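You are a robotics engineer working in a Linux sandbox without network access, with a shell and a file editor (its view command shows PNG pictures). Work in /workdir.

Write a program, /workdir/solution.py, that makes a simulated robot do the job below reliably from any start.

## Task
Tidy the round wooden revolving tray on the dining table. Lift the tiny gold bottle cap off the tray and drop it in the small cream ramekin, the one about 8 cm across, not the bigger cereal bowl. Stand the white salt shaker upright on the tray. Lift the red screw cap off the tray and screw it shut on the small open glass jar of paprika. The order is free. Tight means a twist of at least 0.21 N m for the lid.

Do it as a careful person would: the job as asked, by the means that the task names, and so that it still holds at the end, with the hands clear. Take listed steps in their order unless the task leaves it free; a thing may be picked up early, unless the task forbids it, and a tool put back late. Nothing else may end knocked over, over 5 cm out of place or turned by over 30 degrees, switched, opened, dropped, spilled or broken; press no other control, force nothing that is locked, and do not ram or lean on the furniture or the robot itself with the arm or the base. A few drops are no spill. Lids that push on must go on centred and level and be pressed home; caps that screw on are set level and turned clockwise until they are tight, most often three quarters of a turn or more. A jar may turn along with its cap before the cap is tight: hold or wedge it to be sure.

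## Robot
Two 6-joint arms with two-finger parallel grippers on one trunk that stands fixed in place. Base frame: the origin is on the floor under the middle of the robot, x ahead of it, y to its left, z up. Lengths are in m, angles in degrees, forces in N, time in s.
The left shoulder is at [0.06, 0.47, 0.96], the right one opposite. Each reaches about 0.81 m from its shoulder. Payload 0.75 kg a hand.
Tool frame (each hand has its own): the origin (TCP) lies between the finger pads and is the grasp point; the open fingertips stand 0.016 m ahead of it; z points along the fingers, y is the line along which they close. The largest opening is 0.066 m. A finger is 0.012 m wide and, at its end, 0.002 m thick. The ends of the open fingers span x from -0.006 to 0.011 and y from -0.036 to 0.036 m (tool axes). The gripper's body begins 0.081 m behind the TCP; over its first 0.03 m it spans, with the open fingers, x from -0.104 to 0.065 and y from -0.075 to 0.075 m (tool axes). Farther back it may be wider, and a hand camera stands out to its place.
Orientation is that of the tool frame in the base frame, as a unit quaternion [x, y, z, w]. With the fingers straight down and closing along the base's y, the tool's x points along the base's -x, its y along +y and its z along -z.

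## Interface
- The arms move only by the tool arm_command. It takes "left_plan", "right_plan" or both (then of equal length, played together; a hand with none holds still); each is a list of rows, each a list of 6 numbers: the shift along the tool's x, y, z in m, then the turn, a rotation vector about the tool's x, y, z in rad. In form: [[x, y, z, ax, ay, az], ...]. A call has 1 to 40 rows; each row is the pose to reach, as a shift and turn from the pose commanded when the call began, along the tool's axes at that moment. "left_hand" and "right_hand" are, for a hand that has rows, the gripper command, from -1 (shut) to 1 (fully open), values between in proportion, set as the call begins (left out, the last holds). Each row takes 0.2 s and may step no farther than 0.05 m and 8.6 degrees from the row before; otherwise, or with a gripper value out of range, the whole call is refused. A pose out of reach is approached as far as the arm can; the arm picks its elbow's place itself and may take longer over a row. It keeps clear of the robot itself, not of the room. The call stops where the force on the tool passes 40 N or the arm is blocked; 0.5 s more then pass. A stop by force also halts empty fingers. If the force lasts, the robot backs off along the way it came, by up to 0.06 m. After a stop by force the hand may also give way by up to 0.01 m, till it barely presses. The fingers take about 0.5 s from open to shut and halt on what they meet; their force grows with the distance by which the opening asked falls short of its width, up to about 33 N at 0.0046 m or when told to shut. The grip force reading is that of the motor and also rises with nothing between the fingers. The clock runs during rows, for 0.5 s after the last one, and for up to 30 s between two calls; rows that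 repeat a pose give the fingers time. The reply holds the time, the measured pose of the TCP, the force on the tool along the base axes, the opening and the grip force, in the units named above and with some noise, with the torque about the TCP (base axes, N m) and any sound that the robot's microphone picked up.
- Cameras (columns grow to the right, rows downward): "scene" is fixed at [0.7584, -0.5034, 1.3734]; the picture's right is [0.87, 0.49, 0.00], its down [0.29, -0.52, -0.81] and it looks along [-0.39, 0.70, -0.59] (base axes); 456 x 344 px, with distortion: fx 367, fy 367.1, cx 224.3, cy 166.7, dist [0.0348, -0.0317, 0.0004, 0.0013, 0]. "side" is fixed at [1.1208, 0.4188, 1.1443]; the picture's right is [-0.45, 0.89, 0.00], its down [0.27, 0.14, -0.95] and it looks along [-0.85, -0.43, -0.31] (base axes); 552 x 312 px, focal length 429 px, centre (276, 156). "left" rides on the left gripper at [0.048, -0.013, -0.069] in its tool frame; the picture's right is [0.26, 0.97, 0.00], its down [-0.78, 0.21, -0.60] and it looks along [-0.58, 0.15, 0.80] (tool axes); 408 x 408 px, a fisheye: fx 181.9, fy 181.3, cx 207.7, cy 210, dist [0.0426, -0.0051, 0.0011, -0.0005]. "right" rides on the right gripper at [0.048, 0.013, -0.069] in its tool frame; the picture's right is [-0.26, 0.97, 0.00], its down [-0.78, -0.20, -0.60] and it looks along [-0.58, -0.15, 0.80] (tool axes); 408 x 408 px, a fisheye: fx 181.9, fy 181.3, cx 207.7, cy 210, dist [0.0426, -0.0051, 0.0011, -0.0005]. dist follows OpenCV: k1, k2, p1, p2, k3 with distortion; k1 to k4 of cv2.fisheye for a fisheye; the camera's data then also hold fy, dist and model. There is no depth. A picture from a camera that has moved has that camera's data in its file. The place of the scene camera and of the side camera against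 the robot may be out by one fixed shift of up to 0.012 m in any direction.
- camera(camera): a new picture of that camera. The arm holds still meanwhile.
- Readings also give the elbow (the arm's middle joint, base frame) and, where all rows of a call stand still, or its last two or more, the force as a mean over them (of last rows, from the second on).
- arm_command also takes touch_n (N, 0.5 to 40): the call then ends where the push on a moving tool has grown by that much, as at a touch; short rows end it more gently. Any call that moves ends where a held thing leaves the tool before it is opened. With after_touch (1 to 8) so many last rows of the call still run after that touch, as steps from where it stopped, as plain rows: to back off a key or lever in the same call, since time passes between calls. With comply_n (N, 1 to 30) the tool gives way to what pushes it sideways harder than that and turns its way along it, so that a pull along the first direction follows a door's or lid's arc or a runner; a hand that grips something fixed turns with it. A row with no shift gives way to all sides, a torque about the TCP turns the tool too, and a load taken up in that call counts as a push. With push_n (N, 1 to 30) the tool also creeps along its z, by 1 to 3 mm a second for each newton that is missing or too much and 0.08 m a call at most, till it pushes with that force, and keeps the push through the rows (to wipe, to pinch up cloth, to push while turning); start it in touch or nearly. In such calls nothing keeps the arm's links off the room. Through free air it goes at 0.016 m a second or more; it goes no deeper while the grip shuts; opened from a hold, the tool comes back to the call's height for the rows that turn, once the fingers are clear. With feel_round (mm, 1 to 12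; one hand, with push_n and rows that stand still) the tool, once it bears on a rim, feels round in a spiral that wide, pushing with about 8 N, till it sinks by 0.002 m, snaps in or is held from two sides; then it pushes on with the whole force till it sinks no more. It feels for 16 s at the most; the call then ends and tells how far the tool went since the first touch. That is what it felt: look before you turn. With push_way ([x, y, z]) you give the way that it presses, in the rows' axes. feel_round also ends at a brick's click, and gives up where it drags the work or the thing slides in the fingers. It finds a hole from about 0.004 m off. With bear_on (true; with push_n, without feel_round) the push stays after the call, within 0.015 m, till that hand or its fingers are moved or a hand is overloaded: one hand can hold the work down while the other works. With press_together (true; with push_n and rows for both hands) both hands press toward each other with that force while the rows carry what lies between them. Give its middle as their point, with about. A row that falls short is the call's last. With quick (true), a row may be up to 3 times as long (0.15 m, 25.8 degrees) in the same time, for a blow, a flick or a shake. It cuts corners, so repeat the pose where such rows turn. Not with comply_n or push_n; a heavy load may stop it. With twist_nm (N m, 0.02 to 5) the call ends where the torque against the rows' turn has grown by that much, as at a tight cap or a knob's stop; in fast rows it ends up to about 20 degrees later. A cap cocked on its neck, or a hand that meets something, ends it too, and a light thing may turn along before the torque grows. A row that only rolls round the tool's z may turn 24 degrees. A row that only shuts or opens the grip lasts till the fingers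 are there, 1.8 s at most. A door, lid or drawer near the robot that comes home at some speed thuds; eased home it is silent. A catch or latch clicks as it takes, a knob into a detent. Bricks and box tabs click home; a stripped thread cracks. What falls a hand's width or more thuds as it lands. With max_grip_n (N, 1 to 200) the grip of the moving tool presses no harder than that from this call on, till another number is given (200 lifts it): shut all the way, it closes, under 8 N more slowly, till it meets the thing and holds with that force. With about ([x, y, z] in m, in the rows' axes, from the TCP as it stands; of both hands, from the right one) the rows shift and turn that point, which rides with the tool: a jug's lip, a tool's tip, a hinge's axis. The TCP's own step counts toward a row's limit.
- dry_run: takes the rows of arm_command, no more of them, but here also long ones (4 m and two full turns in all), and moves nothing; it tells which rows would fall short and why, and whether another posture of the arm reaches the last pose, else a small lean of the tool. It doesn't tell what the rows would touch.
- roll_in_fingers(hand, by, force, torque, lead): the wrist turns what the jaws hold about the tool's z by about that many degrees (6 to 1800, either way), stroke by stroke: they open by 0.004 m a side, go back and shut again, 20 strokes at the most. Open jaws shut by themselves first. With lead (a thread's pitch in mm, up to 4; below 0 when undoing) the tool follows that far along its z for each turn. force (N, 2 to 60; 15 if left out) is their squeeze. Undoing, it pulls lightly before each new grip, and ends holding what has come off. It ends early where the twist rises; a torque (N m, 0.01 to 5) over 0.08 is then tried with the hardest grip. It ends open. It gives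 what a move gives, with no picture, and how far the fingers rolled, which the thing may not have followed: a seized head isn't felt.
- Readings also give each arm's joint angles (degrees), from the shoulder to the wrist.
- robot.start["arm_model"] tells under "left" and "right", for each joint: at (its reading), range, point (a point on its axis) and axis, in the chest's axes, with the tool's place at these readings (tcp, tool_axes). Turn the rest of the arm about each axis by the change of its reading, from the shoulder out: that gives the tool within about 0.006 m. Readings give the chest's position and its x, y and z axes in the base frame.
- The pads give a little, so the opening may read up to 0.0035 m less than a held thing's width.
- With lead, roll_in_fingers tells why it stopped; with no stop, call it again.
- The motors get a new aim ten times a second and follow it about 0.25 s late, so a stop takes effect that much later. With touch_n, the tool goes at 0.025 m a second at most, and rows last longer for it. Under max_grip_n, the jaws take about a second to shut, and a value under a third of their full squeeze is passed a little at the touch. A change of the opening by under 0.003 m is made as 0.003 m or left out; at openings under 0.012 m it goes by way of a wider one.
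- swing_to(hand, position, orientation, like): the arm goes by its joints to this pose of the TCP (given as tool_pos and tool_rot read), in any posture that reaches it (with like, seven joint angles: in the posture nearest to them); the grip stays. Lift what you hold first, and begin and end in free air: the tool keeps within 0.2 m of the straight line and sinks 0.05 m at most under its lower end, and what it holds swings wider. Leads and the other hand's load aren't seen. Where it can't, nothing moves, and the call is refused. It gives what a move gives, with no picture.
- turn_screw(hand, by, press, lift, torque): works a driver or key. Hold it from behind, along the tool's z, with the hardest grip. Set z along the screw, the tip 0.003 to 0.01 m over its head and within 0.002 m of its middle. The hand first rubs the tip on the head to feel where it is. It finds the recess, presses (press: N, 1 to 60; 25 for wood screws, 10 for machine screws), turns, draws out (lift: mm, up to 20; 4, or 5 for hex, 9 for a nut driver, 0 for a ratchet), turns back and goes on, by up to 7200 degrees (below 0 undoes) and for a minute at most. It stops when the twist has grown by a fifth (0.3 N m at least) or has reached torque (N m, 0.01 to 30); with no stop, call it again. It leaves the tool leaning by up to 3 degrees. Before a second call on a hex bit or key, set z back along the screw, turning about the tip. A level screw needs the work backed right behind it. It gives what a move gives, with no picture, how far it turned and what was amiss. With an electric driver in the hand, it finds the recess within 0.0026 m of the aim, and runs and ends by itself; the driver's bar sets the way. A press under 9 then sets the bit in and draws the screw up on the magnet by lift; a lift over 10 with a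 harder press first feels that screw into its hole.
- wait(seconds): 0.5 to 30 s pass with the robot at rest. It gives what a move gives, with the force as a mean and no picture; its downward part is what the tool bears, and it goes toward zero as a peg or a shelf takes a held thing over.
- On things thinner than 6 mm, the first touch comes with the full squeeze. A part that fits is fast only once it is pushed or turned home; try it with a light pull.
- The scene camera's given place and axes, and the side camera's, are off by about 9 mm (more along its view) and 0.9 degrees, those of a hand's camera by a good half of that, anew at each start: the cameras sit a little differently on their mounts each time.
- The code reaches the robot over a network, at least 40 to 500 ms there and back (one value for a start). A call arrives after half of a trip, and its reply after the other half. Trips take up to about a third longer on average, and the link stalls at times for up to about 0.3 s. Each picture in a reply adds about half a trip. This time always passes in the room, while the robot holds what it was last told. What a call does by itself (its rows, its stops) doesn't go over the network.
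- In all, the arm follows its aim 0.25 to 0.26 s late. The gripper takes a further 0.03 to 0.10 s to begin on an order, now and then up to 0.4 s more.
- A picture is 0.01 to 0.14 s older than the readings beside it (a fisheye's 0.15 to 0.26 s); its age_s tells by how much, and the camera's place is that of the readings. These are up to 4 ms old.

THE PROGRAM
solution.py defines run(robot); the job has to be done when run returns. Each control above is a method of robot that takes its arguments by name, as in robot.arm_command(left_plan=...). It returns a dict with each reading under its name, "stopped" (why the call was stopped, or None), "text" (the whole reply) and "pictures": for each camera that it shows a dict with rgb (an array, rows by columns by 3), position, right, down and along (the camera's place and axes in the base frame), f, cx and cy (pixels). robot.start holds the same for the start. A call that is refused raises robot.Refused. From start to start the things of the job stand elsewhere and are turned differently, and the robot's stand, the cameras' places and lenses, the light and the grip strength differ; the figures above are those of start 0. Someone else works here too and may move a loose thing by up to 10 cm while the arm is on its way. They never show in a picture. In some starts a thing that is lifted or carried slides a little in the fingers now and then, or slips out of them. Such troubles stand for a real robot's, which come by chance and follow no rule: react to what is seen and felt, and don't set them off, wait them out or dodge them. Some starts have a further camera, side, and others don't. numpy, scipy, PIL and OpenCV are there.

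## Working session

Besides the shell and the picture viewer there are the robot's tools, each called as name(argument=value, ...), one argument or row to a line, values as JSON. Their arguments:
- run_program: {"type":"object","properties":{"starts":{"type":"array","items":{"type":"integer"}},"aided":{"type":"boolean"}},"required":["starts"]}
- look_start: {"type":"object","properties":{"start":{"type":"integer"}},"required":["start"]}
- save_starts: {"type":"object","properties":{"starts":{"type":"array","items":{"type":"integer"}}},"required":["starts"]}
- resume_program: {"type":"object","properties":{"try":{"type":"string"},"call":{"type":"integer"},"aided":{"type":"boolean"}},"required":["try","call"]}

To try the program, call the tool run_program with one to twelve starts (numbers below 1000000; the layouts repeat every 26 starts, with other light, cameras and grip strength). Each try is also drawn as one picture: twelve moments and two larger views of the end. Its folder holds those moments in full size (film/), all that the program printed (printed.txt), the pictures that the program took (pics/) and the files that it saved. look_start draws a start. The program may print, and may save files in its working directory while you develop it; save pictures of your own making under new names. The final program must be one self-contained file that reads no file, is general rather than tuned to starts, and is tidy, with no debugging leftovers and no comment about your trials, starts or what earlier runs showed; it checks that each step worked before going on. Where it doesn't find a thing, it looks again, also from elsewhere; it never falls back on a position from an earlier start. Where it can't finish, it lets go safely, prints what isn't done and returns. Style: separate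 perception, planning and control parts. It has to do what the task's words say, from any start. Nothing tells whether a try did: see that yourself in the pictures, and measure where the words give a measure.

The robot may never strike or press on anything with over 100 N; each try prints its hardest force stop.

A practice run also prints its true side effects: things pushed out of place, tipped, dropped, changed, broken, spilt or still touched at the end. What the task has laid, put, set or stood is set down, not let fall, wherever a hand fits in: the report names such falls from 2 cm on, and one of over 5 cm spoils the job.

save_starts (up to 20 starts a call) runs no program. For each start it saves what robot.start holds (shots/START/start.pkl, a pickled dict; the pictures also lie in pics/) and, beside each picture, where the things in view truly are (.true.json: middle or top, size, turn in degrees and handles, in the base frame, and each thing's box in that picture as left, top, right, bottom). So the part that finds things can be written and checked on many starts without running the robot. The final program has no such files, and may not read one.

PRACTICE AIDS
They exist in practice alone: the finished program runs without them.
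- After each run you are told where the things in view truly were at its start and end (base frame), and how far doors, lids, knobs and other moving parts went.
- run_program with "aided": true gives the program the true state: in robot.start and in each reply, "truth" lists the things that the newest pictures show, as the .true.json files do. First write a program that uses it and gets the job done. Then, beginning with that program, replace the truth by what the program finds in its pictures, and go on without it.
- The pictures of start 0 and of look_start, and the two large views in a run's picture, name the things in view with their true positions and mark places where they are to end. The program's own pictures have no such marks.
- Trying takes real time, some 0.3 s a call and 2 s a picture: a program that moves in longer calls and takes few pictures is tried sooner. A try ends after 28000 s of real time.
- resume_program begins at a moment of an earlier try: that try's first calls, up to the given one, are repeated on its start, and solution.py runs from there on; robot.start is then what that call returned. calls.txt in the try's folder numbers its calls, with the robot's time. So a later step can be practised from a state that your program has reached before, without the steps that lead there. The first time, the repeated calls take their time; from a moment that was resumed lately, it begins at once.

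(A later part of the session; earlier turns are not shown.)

```bash
cd /workdir; cat dev/src/f_ctrl.py
```

```text
# ======================================================================================
# Control
# ======================================================================================

class Friction:
    """How far a joint's command must lie beyond its angle: a sag, and a lag along the way it moves.

    Both are learnt, joint by joint, from where moves in free air end.
    """

    SAG = np.array([0.0, -1.2, -0.2, 0.0, -0.1, 0.0]) * DEG
    LAG = np.array([0.12, 1.05, 0.35, 0.15, 0.18, 0.18]) * DEG

    def __init__(self):
        self.state = np.c_[self.SAG, self.LAG]
        self.doubt = np.array([np.diag([(0.5 * DEG) ** 2, (0.25 * lag) ** 2]) for lag in self.LAG])
        self.way = np.zeros(6)

    def head(self, step):
        """Notes a step of the joints; gives the way in which each now bears, from -1 to 1."""
        self.way = np.clip(self.way + step / (0.08 * DEG), -1, 1)
        return self.way

    def offset(self, way):
        return self.state[:, 0] + self.state[:, 1] * way

    def unsettle(self, sag, lag=0.0):
        self.doubt[:, 0, 0] += sag ** 2
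        self.doubt[:, 1, 1] += lag ** 2

    def learn(self, shortfall, travel):
        self.unsettle((0.04 + travel) * self.LAG + 0.02 * DEG, (0.02 + 0.4 * travel) * self.LAG)
        for joint in np.flatnonzero(np.abs(self.way) == 1):
            slope, doubt = np.array([1.0, self.way[joint]]), self.doubt[joint]
            gain = doubt @ slope / (slope @ doubt @ slope + ((0.08 + travel) * DEG) ** 2)
            self.state[joint] += gain * np.clip(shortfall[joint], -2 * self.LAG[joint], 2 * self.LAG[joint])
            doubt -= np.outer(gain, slope @ doubt)
        self.state[:, 1] = np.clip(self.state[:, 1], 0.4 * self.LAG, 2 * self.LAG)


class Arm:
    """One arm, spoken to in true poses."""

    STIFFNESS = np.array([40.0, 170.0, 150.0, 10.0, 35.0, 10.0])    # of the joints, in N m a radian

    def __init__(self, rig, side):
        self.rig, self.side = rig, side
        self.chain = rig.calibration.chains[side]
        self.friction = Friction()
        self.aim = self._read_pose()    # the pose last commanded, as the motors reckon it
        self.eye = None                 # the camera's place in the tool frame
        self.load = None

    def _reading(self, name):
        return np.array(self.rig.readings[f"{self.side}_{name}"], float)

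    def _read_pose(self):
        return make_pose(self._reading("tool_pos"), Rotation.from_quat(self._reading("tool_rot")).as_matrix())

    @property
    def angles(self):
        return self.chain.blend(self._read_pose(), self._reading("joint angles")[self.chain.index] * DEG)

    @property
    def pose(self):
        return self.rig.calibration.tool_pose(self.side, self.angles)

    @property
    def shoulder(self):
        return self.chain.shoulder - self.rig.calibration.table

    @property
    def gap(self):
        return float(self._reading("finger_gap"))

    @property
    def twist(self):
        """The torque on the tool against a clockwise roll."""
        return float(-self._reading("torque") @ self.pose[:3, 2])

    def resume(self):
        """After a stop the arm is commanded to where it stands."""
        self.aim = self._read_pose()
        self.friction.unsettle(0.5 * Friction.LAG)

    @property
    def least_slope(self):
        """How far the upper arm must rise from the shoulder, to stay off that joint's end."""
        return self.chain.least_slope - self.rig.calibration.zeros(self.side)[1] + 0.7 * DEG

    def chain_pose(self, pose):
        return self.rig.calibration.chain_pose(self.side, pose)

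    def angles_for(self, pose, near):
        zeros = self.rig.calibration.zeros(self.side)
        return self.chain.solve(self.chain_pose(pose), near + zeros) - zeros

    def posture_for(self, pose):
        """The joint angles for pose with the elbow bent upward and the forearm rolled as little as can be."""
        down, left = wrist_bends(self, pose)
        towards = heading((0, 0), wrist_from_shoulder(self, pose)) * self.chain.axes[0, 2]
        return self.angles_for(pose, np.array([towards, 0, 90 * DEG, 0, np.copysign(np.hypot(down, left), down), 0]))

    def reading_error(self, pose):
        """How far from the hand's true place the motors reckon its body, at pose."""
        read = self.chain.forward(self.posture_for(pose))[0]
        return carry(read, -0.09 * UP) - self.rig.calibration.table - carry(pose, -0.09 * UP)

    def swing(self, pose):
        """Goes to pose joint by joint, which also leads out of a full stretch and through a straight wrist."""
        for angles in np.linspace(self.angles, self.posture_for(pose), 3)[1:]:
            aim, like = self.chain.forward(angles)[0], np.zeros(7)
            like[self.chain.index] = angles / DEG
            self.friction.head(angles - self.angles)
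            self.rig.call("swing_to", {self: aim}, hand=self.side, position=aim[:3, 3].tolist(), like=like.tolist(),
                          orientation=Rotation.from_matrix(aim[:3, :3]).as_quat().tolist())
        self.friction.unsettle(0.3 * Friction.LAG)

    def commands(self, poses, press):
        """The motor poses that bring the tool through the poses, pressing down with a force; the last joint angles."""
        friction, path = self.friction, [self.angles]
        for pose in poses:
            path.append(self.angles_for(pose, path[-1]))
        before = friction.way
        offsets = [friction.offset((before + friction.head(path[1] - path[0])) / 2)]
        offsets += [friction.offset(friction.head(end - start)) for start, end in zip(path, path[1:])]
        rows = [self.chain.forward(angles + offset - press * self.chain.slopes(angles)[1][2] / self.STIFFNESS)[0]
                for angles, offset in zip(path, offsets)]
        return self._spaced(rows + rows[-1:]), path[-1]

    def _spaced(self, commands):
        """The commands with more in between, so that no row is too long."""
        result, last = [], self.aim
        for command in commands:
            step = between(last, command)
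            count = int(max(np.linalg.norm(step[:3]) / 0.049, np.linalg.norm(step[3:]) / (8.5 * DEG))) + 1
            result += [nudged(last, step * (k + 1) / count) for k in range(count)]
            last = command
        return result

    def rows(self, commands):
        steps = [inverse(self.aim) @ command for command in commands]
        return [np.r_[step[:3, 3], rotvec_of(step[:3, :3])].tolist() for step in steps]

    def follow(self, poses):
        """Goes through the poses in free air."""
        self.rig.move({self: poses})

    def go(self, pose, step=0.02):
        """Goes straight to pose in free air."""
        self.follow(line(self.pose, pose, step))

    def creep(self, poses):
        """Goes to each pose in turn, so that each move corrects the one before."""
        for pose in poses:
            self.go(pose)

    def work(self, poses, press=0.0):
        """Goes through the poses in touch with something, pressing down with a force."""
        self.rig.play({self: self.commands(poses, press)[0]})

    def _sink(self, pose, depth, step):
        """Goes down in steps through pose and on by depth; yields how far the tool sinks with each."""
        heights = np.arange(self.pose[2, 3] - pose[2, 3], -depth - step, -step)[1:]
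        commands = self.commands([raised(pose, height) for height in heights], 0.0)[0]
        self.rig.play({self: commands[:-len(heights)]})
        for command in commands[-len(heights):-1]:
            height = self.pose[2, 3]
            self.rig.play({self: [command] * 2})
            yield height - self.pose[2, 3]

    def lower_to_touch(self, pose, depth):
        """Goes down through pose and on by depth at most; tells whether something has stopped the tool."""
        steps = itertools.pairwise(self._sink(pose, depth + 0.003, 0.0027))    # a joint may stick for a single step
        return any(first + second < 0.0016 for first, second in steps)

    def lower_to(self, pose):
        """Goes down the last few millimetres to pose without passing it by much."""
        steps = self._sink(pose, 0.003, 0.001)
        while self.pose[2, 3] > pose[2, 3] + 0.0005 and next(steps, None) is not None:
            pass

    def relax(self):
        """Commands the joints to where they stand, so that they bear neither way against their friction."""
        self.friction.way = np.zeros(6)
        self.rig.play({self: self._spaced([self.chain.forward(self.angles + self.friction.offset(0))[0]])})

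    def roll(self, angle, advance):
        """Rolls the hand clockwise about its fingers and moves it along them."""
        self.rig.play({self: self._spaced([self.aim @ make_pose(advance * UP, turn(angle * UP))])})

    def settle(self, pose, within=0.001, tries=4):
        """Corrects the command until the tool truly stands at pose, in free air."""
        for _ in range(tries):
            error = between(self.pose, pose)
            if np.linalg.norm(error[:3] * (1, 1, 0.5)) < within and np.linalg.norm(error[3:]) < 10 * within:
                return
            self.go(pose)

    def grip(self, gap):
        """Opens or shuts the fingers to gap while the arm stands."""
        self.rig.play({self: [self.aim] * 2}, **{f"{self.side}_hand": float(np.clip(2 * gap / FULL_GAP - 1, -1, 1))})

    def holds(self, shape):
        """Whether the shut fingers stand as far apart as the thing is wide."""
        return 0.58 < self.gap / BITES[shape].width < 1

    def check_load(self):
        if self.load and not self.holds(self.load.shape):
            raise Trouble(f"the {self.load.shape.name} slipped out of the fingers")

    def look(self):
        view = self.rig.picture(self.side)
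        self.place_view(view, self.angles, self.gap)
        return view

    def place_view(self, view, angles, gap):
        """Puts a picture taken at these joint angles where its camera truly was."""
        tool = self.rig.calibration.tool_pose(self.side, angles)
        view.pose = self.rig.calibration.camera_pose(self.side, angles, view.pose)
        view.hide_hand(tool, gap, self.load is not None)
        self.eye = carry(inverse(tool), view.eye)


class Rig:
    """The robot: its readings, its calibration and its two arms."""

    CHUNK = 40

    def __init__(self, robot):
        self.robot = robot
        self.readings = dict(robot.start)
        chest = np.array(robot.start["chest position"])
        self.calibration = Calibration({side: Chain(robot.start["arm_model"][side], chest) for side in SIDES})
        self.arms = {side: Arm(self, side) for side in SIDES}

    def picture(self, camera):
        return View(self.robot.camera(camera=camera)["pictures"][camera])

    def move(self, paths):
        """Takes arms along their paths together, through free air."""
        for tries_left in (2, 1, 0):
            starts = {arm: arm.pose for arm in paths}
            plans = {arm: arm.commands(poses, 0.0) for arm, poses in paths.items()}
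            try:
                self.play({arm: plan[0] for arm, plan in plans.items()})
                break
            except ForceStop:
                # Near a straight elbow the joints' friction alone can read as a push; a real one stops it again.
                if not (tries_left and any(arm.angles[2] < 60 * DEG for arm in paths)):
                    raise
                paths = {arm: poses[np.argmin([np.linalg.norm(between(arm.pose, pose)) for pose in poses]):]
                         for arm, poses in paths.items()}
        for arm, (_, angles) in plans.items():
            arm.friction.learn(angles - arm.angles, np.linalg.norm(between(starts[arm], arm.pose)[:3]))

    def play(self, commands, **options):
        """Plays lists of motor poses, one for each arm that is to move."""
        count = max(map(len, commands.values()))
        commands = {arm: poses + poses[-1:] * (count - len(poses)) for arm, poses in commands.items()}
        for first in range(0, count, self.CHUNK):
            parts = {arm: poses[first:first + self.CHUNK] for arm, poses in commands.items()}
            plans = {f"{arm.side}_plan": arm.rows(part) for arm, part in parts.items()}
            self.call("arm_command", {arm: part[-1] for arm, part in parts.items()}, **plans, **options)

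    def call(self, control, aims, **arguments):
        """Makes a call that moves arms to new aims."""
        try:
            reply = getattr(self.robot, control)(**arguments)
        except self.robot.Refused as refusal:
            raise Trouble(f"a move was refused ({refusal})") from refusal
        self.readings.update(reply)
        stop = reply["stopped"] or next((key for key in reply if "out of reach" in key), None)
        for arm, aim in aims.items():
            if stop:
                arm.resume()
            else:
                arm.aim = aim
        if stop:
            raise (ForceStop if "passed its limit" in stop else Trouble)(f"a move was stopped ({stop})")
```

```bash
cd /workdir; sed -n 1,330p dev/src/g_job.py
```

```text
# ======================================================================================
# The job
# ======================================================================================

class Handler:
    """Finding, taking and leaving things, each with its check."""

    def __init__(self, robot):
        self.rig, self.scene = Rig(robot), Scene()
        self.arms = list(self.rig.arms.values())
        self.misses = Counter()    # how many tries in a row to grip each thing have not worked out
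        self.tray_turn = 0.0

    # ---- moving ----

    def other(self, arm):
        return next(other for other in self.arms if other is not arm)

    def travel(self, arm, goal):
        """Takes the hand to goal, over whatever stands in the way."""
        way = self.scene.route(arm, goal)
        summit = np.argmax(np.round([pose[2, 3] for pose in way], 4))
        if way[0][2, 3] > arm.pose[2, 3] + 0.003:
            arm.go(way[0])
        for leg in (way[:summit + 1], way[summit:]):    # the trailing arm must be up before it goes on
            if len(leg) > 1:
                arm.follow(thinned(leg, 0.02 if arm.load else 0.04))
        if abs(way[-1][2, 3] - goal[2, 3]) > 0.003:
            arm.go(goal)
        arm.check_load()

    def park(self, arm):
        home = survey_pose(arm, SURVEY[-1])
        if wrist_bends(arm, arm.pose)[0] < LEAST_BEND / 2 or arm.angles[4] < 0:
            arm.go(within_reach(arm, raised(arm.pose, max(0.22 - arm.pose[2, 3], 0))))
            arm.swing(home)
        elif np.linalg.norm(between(arm.pose, home)[:3]) > 0.05:
            self.travel(arm, home)

    # ---- looking ----

    def survey_shots(self):
        """Moves the hands over the table; gives their pictures with the joint angles, as read."""
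        stops = [(self.arms, stop) for stop in SURVEY]
        stops += [([arm], stop) for arm in self.arms for stop in SURVEY_ALONE + SURVEY[-1:]]
        shots = []
        for arms, stop in stops:
            self.rig.move({arm: arc(arm, arm.pose, survey_pose(arm, stop)) for arm in arms})
            if len(arms) > 1 or stop in SURVEY_ALONE:
                shots += [(arm.side, arm.angles, self.rig.picture(arm.side)) for arm in arms]
        return shots

    def placed(self, shots):
        for side, angles, view in shots:
            self.rig.arms[side].place_view(view, angles, self.rig.arms[side].gap)
        return [view for _, _, view in shots]

    def note(self, shape, views, middle=Scene.MIDDLE, half=Scene.HALF):
        """Notes where many pictures show a thing; tells whether they do."""
        place, score = self.scene.best_place(shape, views, middle, half, 0.002)
        if score > 0.4 * from_afar(shape).convincing:
            self.scene.places[shape] = place
        return shape in self.scene.places

    def survey(self):
        """Calibrates the arms and cameras, and notes where everything stands."""
        for arm in self.arms:
            if arm.angles[2] < 30 * DEG:
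                arm.swing(survey_pose(arm, SURVEY[0]))
        shots = self.survey_shots()
        if self.rig.calibration.fit(shots) < 300:
            raise Trouble("the hand cameras show too little to calibrate by")
        views = self.placed(shots)
        if not self.note(TRAY, views):
            raise Trouble("the tray is not to be seen")
        for shape in (LID, CAP):
            self.note(shape, views, self.scene.places[TRAY], (TRAY.edge[1],) * 2)
        for shape in (RAMEKIN, SHAKER, JAR):
            self.note(shape, views)
        grid = level_grid(Scene.MIDDLE, Scene.HALF, 0.005)
        inside = 0.005 * table_margin(views, grid, self.scene.places[TRAY]) > JAR.radius + 0.013
        self.scene.standing_room = grid[::2, ::2][inside[::2, ::2]]

    def spot(self, shape, view, reach=0.125):
        """Notes where one picture shows a thing, near where it was last seen; gives that place or None."""
        expected = self.scene.last_seen(shape)
        form, place, score = self.scene.likeliest(shape, view, expected, reach)
        if place is None or score < form.convincing * (0.6 if apart(place, expected) < 0.012 else 1):
            return None
        self.scene.put(form, place)
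        self.scene.ruled_out = []
        if form is not shape:
            raise Trouble(f"the {shape.name} has {'fallen over' if form is FALLEN_SHAKER else 'come upright'}")
        return place

    def look_round(self, shape):
        """Looks for a thing from several sides above where it was last seen; tells whether it is there."""
        place = self.scene.last_seen(shape)
        arm = min(self.arms, key=lambda arm: (arm.load is None, apart(arm.shoulder, place)))
        self.park(self.other(arm))
        for yaw in (0, 70, -70):
            self.travel(arm, vantage(arm, place, yaw * DEG))
            if self.spot(shape, arm.look(), 0.16) is not None:
                return True
        return False

    def search(self, shape):
        """Finds a thing that is not where it was, first near by, then all over the table."""
        if self.scene.last_seen(shape) is not None and self.look_round(shape):
            return
        self.scene.places.pop(shape, None)
        if any(arm.load for arm in self.arms):
            raise Trouble(f"the {shape.name} is not where it was")
        for arm in self.arms:
            self.park(arm)
        views = self.placed(self.survey_shots())
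        self.scene.ruled_out = []
        while len(self.scene.ruled_out) < 4 and self.note(shape, views):
            if self.look_round(shape):
                return
            self.scene.ruled_out.append(self.scene.places.pop(shape))
        raise Trouble(f"the {shape.name} is not to be seen")

    def whereabouts(self, shape):
        if shape not in self.scene.places:
            self.search(shape)
        return self.scene.places[shape]

    def stands(self, shape, place, within):
        """Whether a thing is seen standing at place."""
        return self.look_round(shape) and apart(self.scene.places[shape], place) < within

    # ---- taking ----

    def approach(self, shape, plan):
        """Brings an open hand close to a thing, looking anew on the way; gives the choice that plan makes for it."""
        close = BITES[shape].look
        height = far = max(close, 0.09)
        for looks in range(6):
            expected = self.whereabouts(shape)
            choice = plan(expected)
            if not choice:
                if not looks:
                    self.scene.lose(shape, expected)
                raise Trouble(f"no hand gets at the {shape.name}")
            self.park(self.other(choice.arm))
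            self.travel(choice.arm, lookout(choice.arm, choice.pose, height))
            place = self.spot(shape, choice.arm.look())
            if place is None:
                self.search(shape)
            elif height == close and np.linalg.norm(place - expected) < 0.006:
                return choice._replace(pose=make_pose(place - expected) @ choice.pose)
            height = close if place is not None and apart(place, expected) < 0.02 else far
        raise Trouble(f"the {shape.name} is not found twice in one place")

    def straddle_flat(self, arm, shape, pose):
        """Sets the fingertips either side of a flat thing, just clear of the ground, which they first feel for."""
        expected = self.scene.places[shape]
        arm.grip(BITES[shape].gap)
        arm.creep(raised(pose, height) for height in (0.018, 0.011))
        if not arm.lower_to_touch(pose, 0.016):
            raise Trouble(f"the fingertips met nothing beside the {shape.name}")
        error = lowest_tip(arm.pose) - expected[2]
        arm.go(raised(arm.pose, 0.016))
        view = arm.look()
        if error > 0.01 or self.spot(shape, view, 0.007) is None:
            self.withdraw(arm, BITES[shape].gap)
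            raise Trouble(f"the {shape.name} is no longer between the fingers")
        self.rig.calibration.felt(arm.side, error)
        place = self.scene.places[shape] = pinpoint(shape, view, self.scene.places[shape])
        pose = make_pose(place - expected + (place[2] + 0.0013 - lowest_tip(pose)) * UP) @ pose
        arm.creep(raised(pose, height) for height in (0.009, 0.004))
        arm.lower_to(pose)

    def stays(self, shape, view):
        """Whether a close picture still shows a tall thing in its place; after a miss less will do."""
        place = self.scene.places[shape]
        if shape is CAPPED_JAR:
            return shows(shape, view, place)
        waists = level_grid(place + BITES[shape].height * UP, (0.005, 0.005), 0.001).reshape(-1, 3)
        axis = UP if shape is SHAKER else fallen_axis(self.scene.shaker_heading)
        return shaker_fit(view, waists, axis)[0].max() > 0.47 - 0.03 * self.misses[shape]

    def straddle_tall(self, arm, shape, pose):
        """Brings the fingers either side of a tall thing, as long as it is seen to stay there."""
        if BITES[shape].gap < FULL_GAP:
            arm.grip(BITES[shape].gap)
        for distance in (0.06, 0.04, 0.02):
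            arm.go(backed(arm, pose, distance))
            if not self.stays(shape, arm.look()):
                self.withdraw(arm, BITES[shape].gap)
                raise Trouble(f"the {shape.name} is no longer before the fingers")
        arm.creep(backed(arm, pose, distance) for distance in (0.008, 0.0))

    def pick(self, shape, plan):
        """Grips a thing in the way that plan chooses for its place; gives that choice."""
        choice = self.approach(shape, plan)
        arm, pose = choice.arm, choice.pose
        self.misses[shape] += 1
        (self.straddle_flat if shape.height < 0.02 else self.straddle_tall)(arm, shape, pose)
        arm.grip(0)
        if not arm.holds(shape):
            self.withdraw(arm, BITES[shape].gap)
            raise Trouble(f"the fingers missed the {shape.name}")
        self.misses[shape] = 0
        place = self.scene.places.pop(shape)
        arm.load = Load(shape, place, stance(arm, pose)[3], wrist_bends(arm, pose),
                        arm.pose[2, 3] - place[2], inverse(arm.pose) @ make_pose(place))
        return choice

    def fetch(self, shape, plan, most_tilt):
        """Grips a thing by plan(arm, place, most_tilt); if no hand can, the thing is first brought nearer."""
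        def direct(place):
            return cheapest(plan(arm, place, most_tilt) for arm in self.arms)

        def handover(place):
            return cheapest(self.scene.transfer(arm, shape, place, spots, most_tilt) for arm in self.arms)

        if self.misses[shape] > 1 and self.tray_angle(self.whereabouts(shape)):
            self.turn_tray(self.tray_angle(self.scene.places[shape]))
        for _ in range(3):
            place = self.whereabouts(shape)
            if direct(place):
                break
            spots = list(itertools.islice(filter(direct, self.scene.handover_spots(self.arms, shape)[:30]), 0, 12, 4))
            if handover(place):
                choice = self.pick(shape, handover)
                self.set_down(choice.arm, choice.detail)
            elif self.tray_angle(place):
                self.turn_tray(self.tray_angle(place))
        return self.pick(shape, direct)

    # ---- leaving ----

    def withdraw(self, arm, gap=FULL_GAP):
        """Opens the hand and draws it back."""
        arm.grip(gap)
        arm.load = None
        arm.go(backed(arm, arm.pose, 0.06))
        if gap < FULL_GAP:
            arm.grip(FULL_GAP)

    def land(self, arm, pose):
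        """Lowers the held thing through pose until it stands, and lets go of it."""
        shape = arm.load.shape
        if not arm.lower_to_touch(pose, 0.02):
            raise Trouble(f"the {shape.name} met nothing to stand on")
        place = carry(arm.pose, arm.load.foot[:3, 3])
        self.scene.put(shape, np.r_[place[:2], self.scene.ground(place)])
        arm.relax()
        self.withdraw(arm, BITES[shape].gap)

    def bring(self, arm, pose):
        """Carries the held thing to where it rests with the hand in pose, and leaves it there."""
        self.travel(arm, raised(pose, 0.022))
        arm.go(raised(pose, 0.015))
        self.land(arm, pose)

    def set_down(self, arm, place):
        """Stands the held thing at place."""
        choice = self.scene.leave(arm, place)
        if not choice:
            raise Trouble(f"there is no room to set the {arm.load.shape.name} down")
        self.bring(arm, raised(choice.pose, place[2] + arm.load.hang - choice.pose[2, 3]))

    def let_go(self):
        """Frees both hands safely, the higher one first; what one still holds is set down."""
        for arm in sorted(self.arms, key=lambda arm: -arm.pose[2, 3]):
            load = arm.load
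            if load and arm.holds(load.shape):
                if load.shape is CAPPED_JAR:
                    self.land(arm, raised(arm.pose, -0.004))
                else:
                    self.set_down(arm, load.origin)
            elif load or arm.gap < FULL_GAP - 0.003:
                if load:
                    self.scene.lose(load.shape, arm.pose[:3, 3])
                arm.relax()
                self.withdraw(arm, FULL_GAP if load else HOLD_GAP)
        for arm in sorted(self.arms, key=lambda arm: -arm.pose[2, 3]):
            self.park(arm)

    # ---- the revolving tray ----

    def tray_angle(self, place):
        """How far to turn the tray to bring place nearer to a shoulder; 0 if that is of no use."""
        tray = self.scene.places[TRAY]
        shoulder = min((arm.shoulder for arm in self.arms), key=lambda shoulder: apart(shoulder, tray))
        angle = wrap(heading(tray, shoulder) - heading(tray, place))
        useful = place[2] > 0 and apart(place, tray) > 0.02 and abs(angle) > 25 * DEG and apart(place, shoulder) > 0.57
        return np.clip(angle, -90 * DEG, 90 * DEG) if useful else 0.0

    def turn_tray(self, angle):
        """Takes the tray round anticlockwise with a light press of the shut fingertips."""
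        choice = cheapest(self.scene.tray_stroke(arm, angle) for arm in self.arms)
        if not choice:
            raise Trouble("no hand can turn the tray")
        arm, tray = choice.arm, self.scene.places[TRAY]
        self.park(self.other(arm))
        self.travel(arm, raised(choice.pose, 0.04))
        arm.grip(0.004)
        arm.go(raised(choice.pose, 0.012))
        if not arm.lower_to_touch(choice.pose, 0.014):
            raise Trouble("the fingertips did not meet the tray")
        poses = [raised(pose, arm.pose[2, 3] - choice.pose[2, 3]) for pose in choice.detail]
        arm.work([arm.pose], press=4)
        arm.work(poses, press=4)
        arm.go(raised(arm.pose, 0.04))
        arm.grip(FULL_GAP)
        self.tray_turn += angle
        for shape, place in self.scene.places.items():
            if place[2] > 0:
                self.scene.places[shape] = carry(swivel(tray, angle * UP), place)

    def turn_tray_back(self):
        while abs(wrap(self.tray_turn)) > 5 * DEG:
            self.turn_tray(np.clip(-wrap(self.tray_turn), -90 * DEG, 90 * DEG))


class Job(Handler):
    """The three steps of the job."""

    # Where to aim, relative to the jar's mouth as seen, each time the red cap has landed on the rim.
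    AIMS = np.vstack([np.zeros((2, 3)), 0.0018 * spokes(np.array([0, 180, 60, 240, 120, 300]) * DEG)])
    SEATED_LID = 0.0895         # the height of the red cap's foot over the neck, before it is turned
    THREAD_LEAD = 0.0046 / (2 * np.pi)
    LEAST_TURN = 150 * DEG      # a red cap that stops sooner is cocked
    SNUG, TIGHT = 0.2, 0.38     # twists in N m, read at the wrist

    def __init__(self, robot):
```

```bash
cd /workdir; sed -n 330,630p dev/src/g_job.py; cat dev/exp4.py
```

```text
    def __init__(self, robot):
        super().__init__(robot)
        self.jar_home = None
        self.lid_origin = None
        self.lid_turn = 0.0
        self.lid_seated = self.lid_tight = self.cap_lifted = False

    # ---- the red cap ----

    def close_jar(self):
        if self.lid_seated and CAPPED_JAR not in self.scene.places:
            self.lid_seated = self.lid_tight
            self.search(CAPPED_JAR)
            self.lid_seated = True
        if not self.lid_seated:
            self.seat_lid()
        if not self.lid_tight:
            holder = self.hold_jar()
            self.screw(self.other(holder), holder)
            self.let_go()

    def restore_jar(self):
        """Puts the jar back if it had to be moved."""
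        if self.lid_seated:
            if apart(self.whereabouts(CAPPED_JAR), self.jar_home) > 0.015:
                self.shift_jar(self.jar_home)
            if not self.stands(CAPPED_JAR, self.jar_home, 0.03):
                self.search(CAPPED_JAR)
                raise Trouble("the jar does not stand in its place")

    def seat_lid(self):
        """Fetches the red cap and sets it level over the jar's neck."""
        self.whereabouts(JAR)
        arm = self.fetch(LID, self.scene.lid_transfer, 33).arm
        self.lid_origin = arm.load.origin
        for offset in self.AIMS:
            jar, seat = self.aim_at_mouth(arm)
            poses = hooking_poses(arm, make_pose(offset) @ seat, jar + offset + JAR.height * UP)
            self.travel(arm, raised(poses[0], 0.028))
            arm.creep(raised(poses[0], height) for height in (0.016, 0.009, 0.004))
            arm.check_load()
            arm.lower_to(poses[0])
            for pose in poses[1:]:
                arm.work([pose])
            arm.lower_to_touch(poses[-1], 0.012)
            arm.check_load()
            if seat[2, 3] - arm.pose[2, 3] > 0.0065:
                self.scene.places[CAPPED_JAR] = self.scene.places.pop(JAR)
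                self.jar_home = jar if self.jar_home is None else self.jar_home
                self.lid_turn, self.lid_seated = 0.0, True
                arm.relax()
                self.withdraw(arm)
                return
            arm.go(raised(seat, 0.025))
        raise Trouble("the red cap does not go over the jar's neck")

    def aim_at_mouth(self, arm):
        """Measures the jar and the held red cap in one picture; gives the jar's place and the pose with rim on rim."""
        for _ in range(6):
            expected = self.scene.places[JAR]
            seat = self.scene.leave(arm, expected + JAR.height * UP)
            overlook = self.scene.overlook(arm, expected, seat.pose) if seat else None
            if overlook is None:
                raise Trouble("the hand with the red cap does not get at the jar")
            self.travel(arm, overlook)
            arm.settle(overlook, 0.002, tries=1)
            view = arm.look()
            if self.spot(JAR, view) is None:
                self.search(JAR)
                continue
            jar = jar_axis(view, self.scene.places[JAR])
            if jar is None or apart(jar, view.eye) > 0.004:
                continue
            lid = lid_from_above(view, arm.pose @ arm.load.foot)
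            if lid is None:
                raise Trouble("the red cap has shifted in the fingers")
            self.scene.places[JAR] = jar
            foot = inverse(arm.pose) @ lid
            shift = jar + JAR.height * UP - (seat.pose @ foot)[:3, 3]
            hang = seat.pose[2, 3] + shift[2] - JAR.height
            if abs(hang - arm.load.hang) > 0.0025:    # else the height that was felt at the grip is the better one
                arm.load = arm.load._replace(hang=hang, foot=foot)
            shift[2] += arm.load.hang - hang
            return jar, make_pose(shift) @ seat.pose
        raise Trouble("the jar's mouth is not seen clearly")

    def shift_jar(self, goal):
        """Moves the jar to goal, gripped by its body and kept just above the table."""
        arm = self.pick(CAPPED_JAR, lambda place: cheapest(self.scene.shift(arm, place, goal) for arm in self.arms)).arm
        start, take = arm.load.origin, arm.pose
        way = self.scene.jar_way(start, goal)
        if way is None:
            raise Trouble("the jar's way is blocked")
        poses = [make_pose(point - start) @ take for point in way]
        arm.go(raised(take, 0.007))
        arm.follow([raised(pose, 0.007) for pose in poses[1:]])
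        arm.check_load()
        self.land(arm, poses[-1])

    def hold_jar(self):
        """Has one hand take the jar from the side, where the other can get at it from above; gives that hand."""
        for patience in (12, 20, 30, 40, 60):
            station = self.scene.station(self.arms, patience)
            if not station:
                break
            if station.detail is not None:
                self.shift_jar(station.detail)
            elif self.flank_jar(station):
                station.arm.relax()
                station.arm.grip(0)
                if not station.arm.holds(CAPPED_JAR):
                    raise Trouble("the second hand missed the jar")
                return station.arm
        raise Trouble("there is no place where both hands get at the jar")

    def flank_jar(self, hold):
        """Brings a level hand's fingers either side of the jar, correcting by sight; tells whether it reaches."""
        arm, jar = hold.arm, self.scene.places[CAPPED_JAR]
        self.park(self.other(arm))
        arm.swing(within_reach(arm, raised(backed(arm, hold.pose, 0.085), 0.11)))
        arm.grip(HOLD_GAP)
        for distance in (0.085, 0.05):
            arm.go(backed(arm, hold.pose, distance))
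            shift = lid_from_beside(arm.look(), jar + self.SEATED_LID * UP)
            if shift is None:
                self.park(arm)
                self.search(CAPPED_JAR)
                return False
            self.rig.calibration.level_errors[arm.side] += shift
            hold = self.scene.hold(arm, jar)
            if not hold:
                self.park(arm)
                return False
        arm.creep(backed(arm, hold.pose, distance) for distance in (0.04, 0.022, 0.01, 0.0))
        return True

    def screw(self, arm, holder):
        """Turns the red cap on the held jar clockwise, stroke by stroke, until it is tight."""
        jar, snug = self.scene.places[CAPPED_JAR], False
        first, last = screwing_stroke(arm, jar, holder)
        self.travel(arm, within_reach(arm, raised(screwing_pose(arm, jar, first), 0.04)))
        arm.grip(SCREW_GAP)
        while self.lid_turn < 900 * DEG:
            self.grip_lid_on_jar(arm, first)
            arm.roll(0, 0.004)
            while stance(arm, arm.pose)[4] > last + 8 * DEG:
                angle = (6 if snug else 16) * DEG
                arm.roll(angle, angle * self.THREAD_LEAD)
                self.lid_turn += angle
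                snug = arm.twist > self.SNUG
                if arm.twist > self.TIGHT:
                    if self.lid_turn < self.LEAST_TURN:
                        self.take_lid_off(arm, holder, first, last)
                        raise Trouble("the red cap sat cocked on the jar")
                    self.lid_tight = True
                    return
            self.let_lid_go(arm, first)
        self.lid_turn = self.LEAST_TURN
        raise Trouble("the red cap does not get tight")

    def grip_lid_on_jar(self, arm, yaw):
        grid, scores = score_places(CAPPED_JAR, [arm.look()], self.scene.places[CAPPED_JAR], (0.02, 0.02), 0.0005)
        if scores.max() < 0.6 * CAPPED_JAR.convincing:
            raise Trouble("the red cap is not seen on the held jar")
        jar = self.scene.places[CAPPED_JAR] = grid.reshape(-1, 3)[scores.argmax()]
        pose = raised(screwing_pose(arm, jar, yaw), -np.clip(self.lid_turn * self.THREAD_LEAD, 0, 0.003))
        arm.creep(raised(pose, height) for height in (0.018, 0.008, 0.0))
        arm.grip(0)
        if not arm.holds(LID):
            raise Trouble("the fingers missed the red cap on the held jar")

    def let_lid_go(self, arm, yaw):
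        """Opens the fingers, lifts them off the red cap and rolls the hand to yaw."""
        arm.relax()
        arm.grip(SCREW_GAP)
        arm.go(raised(arm.pose, 0.025))
        above = raised(screwing_pose(arm, self.scene.places[CAPPED_JAR], yaw), 0.035)
        arm.follow(arc(arm, arm.pose, within_reach(arm, above)))

    def take_lid_off(self, arm, holder, first, last):
        """Undoes what the red cap has been turned, lifts it off and frees the jar."""
        while True:
            angle = first - stance(arm, arm.pose)[4]
            arm.relax()
            arm.roll(-angle, -angle * self.THREAD_LEAD)
            self.lid_turn -= angle
            if self.lid_turn < -20 * DEG:
                break
            self.let_lid_go(arm, last)
            self.grip_lid_on_jar(arm, last)
        foot = self.scene.places[CAPPED_JAR] + self.SEATED_LID * UP
        arm.load = Load.of(arm, arm.pose, LID, foot)._replace(origin=self.lid_origin)
        self.scene.places[JAR], self.lid_seated = self.scene.places.pop(CAPPED_JAR), False
        arm.go(within_reach(arm, raised(arm.pose, 0.04)))
        holder.relax()
        self.withdraw(holder, HOLD_GAP)
        self.park(holder)

    # ---- the bottle cap ----

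    def drop_cap(self):
        self.whereabouts(RAMEKIN)
        if self.cap_lifted and self.cap_in_ramekin():
            return
        drops = {arm: self.scene.drop(arm) for arm in self.arms}
        arm = self.fetch(CAP, lambda arm, place, most_tilt: drops[arm] and cheapest(
            self.scene.grip(arm, CAP, place, tilt) for tilt in tilts_to(most_tilt)), 42).arm
        self.cap_lifted = True
        for _ in range(5):
            expected, choice = self.scene.places[RAMEKIN], self.scene.drop(arm)
            if not choice:
                raise Trouble("the hand with the bottle cap does not get at the ramekin")
            self.travel(arm, lookout(arm, choice.pose, 0.06))
            place = self.spot(RAMEKIN, arm.look())
            if place is None:
                self.search(RAMEKIN)
            elif apart(place, expected) < 0.012:
                break
        else:
            raise Trouble("the ramekin is not found twice in one place")
        pose = make_pose(place - expected) @ choice.pose
        arm.creep(raised(pose, height) for height in (0.03, 0.012, 0.0))
        arm.grip(BITES[CAP].gap)
        arm.load = None
        arm.go(raised(pose, 0.03))
        arm.grip(FULL_GAP)
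        if not self.cap_in_ramekin():
            self.scene.lose(CAP, place)
            raise Trouble("the bottle cap is not in the ramekin")

    def cap_in_ramekin(self):
        """Looks into the ramekin with the nearer hand."""
        self.search(RAMEKIN)
        place = self.scene.places[RAMEKIN]
        arm = min(self.arms, key=lambda arm: apart(arm.pose[:3, 3], place))
        return cap_shows_in(arm.look(), place)

    # ---- the salt shaker ----

    def stand_shaker(self):
        self.look_round(TRAY)
        middle = self.scene.places[TRAY] + TRAY_FLOOR * UP

        def plan(arm, place, most_tilt):
            goals = [middle + offset * spokes(heading(middle, arm.shoulder)) for offset in (0, 0.025, 0.04, 0.05)]
            return self.scene.transfer(arm, SHAKER, place, goals, most_tilt)

        if FALLEN_SHAKER in self.scene.places:
            self.right_shaker()
            if self.stands(SHAKER, middle, 0.055):
                return
        choice = self.fetch(SHAKER, plan, 72)
        self.set_down(choice.arm, choice.detail)
        if not self.stands(SHAKER, middle, 0.066):
            raise Trouble("the salt shaker does not stand on the tray")

    def right_shaker(self):
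        """Stands the fallen salt shaker up on the tray, laying it there first if need be."""
        for _ in range(4):
            self.search(FALLEN_SHAKER)
            _, arm, _, (form, place, pose) = self.pick(FALLEN_SHAKER, functools.partial(self.scene.rescue, self.arms))
            arm.load = Load.of(arm, pose, form, place)
            self.bring(arm, pose)
            if form is SHAKER:
                return
        raise Trouble("no hand can stand the fallen salt shaker up")


def free_hands(job):
    """Lets go of everything and parks the arms, in spite of trouble on the way."""
    for _ in range(3):
        with contextlib.suppress(Trouble):
            return job.let_go()


def attempt(job, step, undone):
    """Does a step, freeing the hands and trying again after trouble; tells whether it got done."""
    for _ in range(8):
        try:
            step()
            return True
        except Trouble as trouble:
            reason = trouble
        free_hands(job)
    print(f"Not done: {undone}, because {reason}.")
    return False


def run(robot):
    job = Job(robot)
    if attempt(job, job.survey, "nothing has been tidied"):
        attempt(job, job.close_jar, "the red cap is not screwed shut on the jar")
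        attempt(job, job.restore_jar, "the jar is not back in its place")
        attempt(job, job.drop_cap, "the bottle cap is not in the ramekin")
        attempt(job, job.turn_tray_back, "the tray is not turned back")
        attempt(job, job.stand_shaker, "the salt shaker does not stand on the tray")
        free_hands(job)
"""dev: lays the shaker down on purpose, then lets the program recover"""
import sys; sys.path.insert(0,'/workdir/dev')
import sol as S, tracer, numpy as np
from sol import *
def main(rec):
    job=Job(rec); job.survey(); sc=job.scene; rng=np.random.default_rng(int(abs(rec.start['left_force'][0]*1000+rec.start['right_force'][1]*77+rec.start['right_tool_pos'][1]*1e4)))
    attempt(job,job.drop_cap,'cap')
    arm=job.fetch(LID,sc.lid_transfer,33).arm
    T=sc.places[TRAY]
    for spot in sc.standing_room[np.argsort(apart(sc.standing_room,sc.places[JAR]))]:
        if apart(spot,T)>0.22 and all(apart(spot,p)>o.radius+0.05 for o,p in sc.others(LID)) and spot[0]>0.25 and sc.leave(arm,spot): job.set_down(arm,spot); break
    for k in range(2):
        mid=T+TRAY_FLOOR*UP
        c=job.fetch(SHAKER,lambda a,p,m: sc.transfer(a,SHAKER,p,[mid+o*spokes(heading(mid,a.shoulder)) for o in (0,.05)],m),60); arm=c.arm; p0=arm.load.origin
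        for _ in range(300):
            p=p0+np.r_[rng.normal(0,0.04,2),0]; p[2]=sc.ground(p); h=rng.uniform(-np.pi,np.pi); d=apart(np.array([p,p+0.08*spokes(np.array(h))]),T)
            if not (d.min()>0.19 or d.max()<0.13): continue
            pose=swivel(p+0.02*spokes(np.array(h)),38*DEG*spokes(np.array(h+np.pi/2)))@make_pose(p-p0)@arm.pose
            if easy(arm,raised(pose,0.02)) and wrist_bends(arm,pose)[0]>LEAST_BEND and sc.room(arm,[pose],without=SHAKER)[0]>0.005: break
        else: print('no lay'); return
        job.travel(arm,raised(pose,0.03)); arm.go(raised(pose,0.003)); arm.grip(FULL_GAP); arm.go(within_reach(arm,raised(arm.pose,0.07))); arm.load=None; sc.lose(SHAKER,p); free_hands(job)
        t=rec.truth['salt shaker']; n=len(rec.log); print('[%d] laid'%n,t['centre'],t.get('tilt'),'h%.0f'%(h/DEG))
        ok=attempt(job,job.stand_shaker,'shaker'); t=rec.truth['salt shaker']; print('[%d] ->'%len(rec.log),ok,t['centre'],t.get('tilt'))
        if not ok: break
    free_hands(job)
def run(robot): tracer.traced(S,robot,main)
```

```bash
cd /workdir; cat dev/tr.sh; cat dev/tracer.py; dev/tr.sh runs/036_start175 160 190 220 2>/dev/null | head -60
```

```text
#!/bin/bash
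# tr.sh run first last : the trace between two calls
awk -v a=$2 -v b=$3 '{ if (match($0,/\[[0-9]+ [0-9.]+s\]/)) n=substr($0,RSTART+1,RLENGTH)+0; if (n>=a && n<=b) print }' /workdir/runs/$1/trace.txt | grep -v "> park\|cam {" | sed -E "s/^ +//; s/ +/ /g; s/\[ /[/g; s/'(left|right)_hand'/h/" | cut -c1-${4:-130}
"""dev only: wraps the program with a call log and a trace"""
import sys,pickle,functools,traceback,copy,time
sys.path.insert(0,'/workdir/dev')
import numpy as np
np.set_printoptions(precision=1,suppress=True,linewidth=220)
K={'tray':'middle of the revolving tray','bottle cap':'bottle cap','red cap':'lid','jar':'spice jar','capped jar':'spice jar','ramekin':'ramekin','salt shaker':'salt shaker'}
class Rec:
    def __init__(s,robot,out):
        s.r=robot; s.start=robot.start; s.Refused=robot.Refused; s.log=[('start',{},robot.start)]; s.truth={}; s.seen(robot.start); s.out=out; s.t=0; s.job=None; s.extra=[]
    def seen(s,r):
        for t in r.get('truth') or []: s.truth[t['name']]=t
    def __getattr__(s,n):
        f=getattr(s.r,n)
        def g(**kw):
            try: r=f(**kw)
            except Exception as e:
                s.out('  ! %s refused: %s'%(n,e)); raise
            s.log.append((n,kw,r)); s.seen(r); s.t=r.get('time',s.t)
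            s.extra.append((len(s.log)-1,dict(copy.deepcopy(s.job.rig.calibration.length_errors),level=copy.deepcopy(s.job.rig.calibration.level_errors)) if s.job else {}))
            o=[]
            for side in ('left','right'):
                if side+'_plan' in kw or kw.get('hand')==side:
                    try:
                        a=s.job.rig.arms[side]; s.job.rig.readings.update(r); P=a.pose; st=s.S.stance(a,P)
                        o.append('%s p%s t%.0f y%.0f l%.0f F%s T%.2f g%.1f'%(side[0],P[:3,3]*1000,*(st[3:]/s.S.DEG),np.round(r[side+'_force']).astype(int),a.twist,a.gap*1000))
                    except Exception as e: o.append(repr(e))
            opts={k:v for k,v in kw.items() if not k.endswith('_plan')}
            rows=max([len(v) for k,v in kw.items() if k.endswith('_plan')],default=0)
            notes=[(k,v) for k,v in r.items() if 'reach' in k or 'sound' in k or 'heard' in k]
            s.out('  [%d %.1fs] %s%s %s %s %s %s'%(len(s.log)-1,s.t,n[:3],rows or '',{k:(round(v,2) if isinstance(v,float) else v) for k,v in opts.items() if not isinstance(v,list)} or '',' | '.join(o),('STOP '+r['stopped'][:90]) if r.get('stopped') else '',notes or ''))
            return r
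        return g
def show(S,v):
    if isinstance(v,S.Shape): return v.name
    if isinstance(v,S.Arm): return v.side
    if isinstance(v,S.Choice): return 'Choice(%.0f %s t%.0f y%.0f)'%(v.cost,v.arm.side,*(S.stance(v.arm,v.pose)[3:5]/S.DEG))
    if isinstance(v,np.ndarray) and v.shape==(4,4): return 'P'+str(v[:3,3]*1000)
    if isinstance(v,np.ndarray) and v.shape==(3,): return str(v*1000)
    if isinstance(v,(float,np.floating)): return '%.3f'%v
    if isinstance(v,tuple) and not hasattr(v,'_fields'): return '('+' '.join(show(S,x) for x in v)+')'
    if isinstance(v,(bool,np.bool_,int,str,type(None))): return str(v)
    return '.'
def traced(S,robot,main=None):
    f=open('trace.txt','w'); depth=[0]
    def out(t): f.write(' '*depth[0]+t+'\n'); f.flush()
    rec=Rec(robot,out); rec.S=S
    def wrap(owner,name,quiet=False):
        g=getattr(owner,name)
        @functools.wraps(g)
        def h(*a,**k):
            t='%s(%s)'%(name,' '.join(x for x in (show(S,x) for x in a) if x!='.'))
            if not quiet: out('> '+t); depth[0]+=1
            try: r=g(*a,**k)
            except S.Trouble as e:
                if not quiet: depth[0]-=1
                if not getattr(e,'told',0): e.told=1; out('TROUBLE in %s: %s'%(t,e)); print('[%d] T: %s'%(len(rec.log)-1,e))
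                raise
            if not quiet: depth[0]-=1
            if quiet or r is not None:
                extra=''
                if name=='best_place':
                    tr=rec.truth.get(K.get(a[1].name)); t='best_place(%s)'%a[1].name
                    if tr and r[0] is not None: extra=' err %s'%((r[0][:2]-np.array(tr.get('centre',tr.get('top')))[:2])*1000)
                out('= %s -> %s%s'%(t if quiet else name,show(S,r),extra))
            return r
        setattr(owner,name,h)
    for c in (S.Handler,S.Job):
        for n,g in list(vars(c).items()):
            if callable(g) and not isinstance(g,staticmethod) and not n.startswith('_') and n not in ('other','placed','whereabouts','spot','note','tray_angle','travel','park','withdraw'): wrap(c,n)
    wrap(S.Scene,'best_place',True); wrap(S.Scene,'best_fallen_place',True); wrap(S.Scene,'rescue',True); wrap(S.Scene,'station',True); wrap(S.Calibration,'fit',True)
    for n in getattr(S,'TRACE',('jar_axis','lid_from_above','lid_from_beside','cap_shows_in','screwing_stroke','pinpoint')):
        if hasattr(S,n): wrap(S,n,True)
    init=S.Job.__init__
    def init2(self,r): rec.job=self; init(self,r)
    S.Job.__init__=init2
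    try: (main or S.run)(rec)
    except Exception: out(traceback.format_exc()); print(traceback.format_exc()[-350:])
    finally:
        print('calls',len(rec.log),'pics',sum(n=='camera' for n,_,_ in rec.log),'time %.0f'%rec.t)
        j=rec.job
        pickle.dump(dict(log=rec.log,extra=rec.extra,values=j.rig.calibration.values,places={k.name:v for k,v in j.scene.places.items()}),open('log.pkl','wb'))
```

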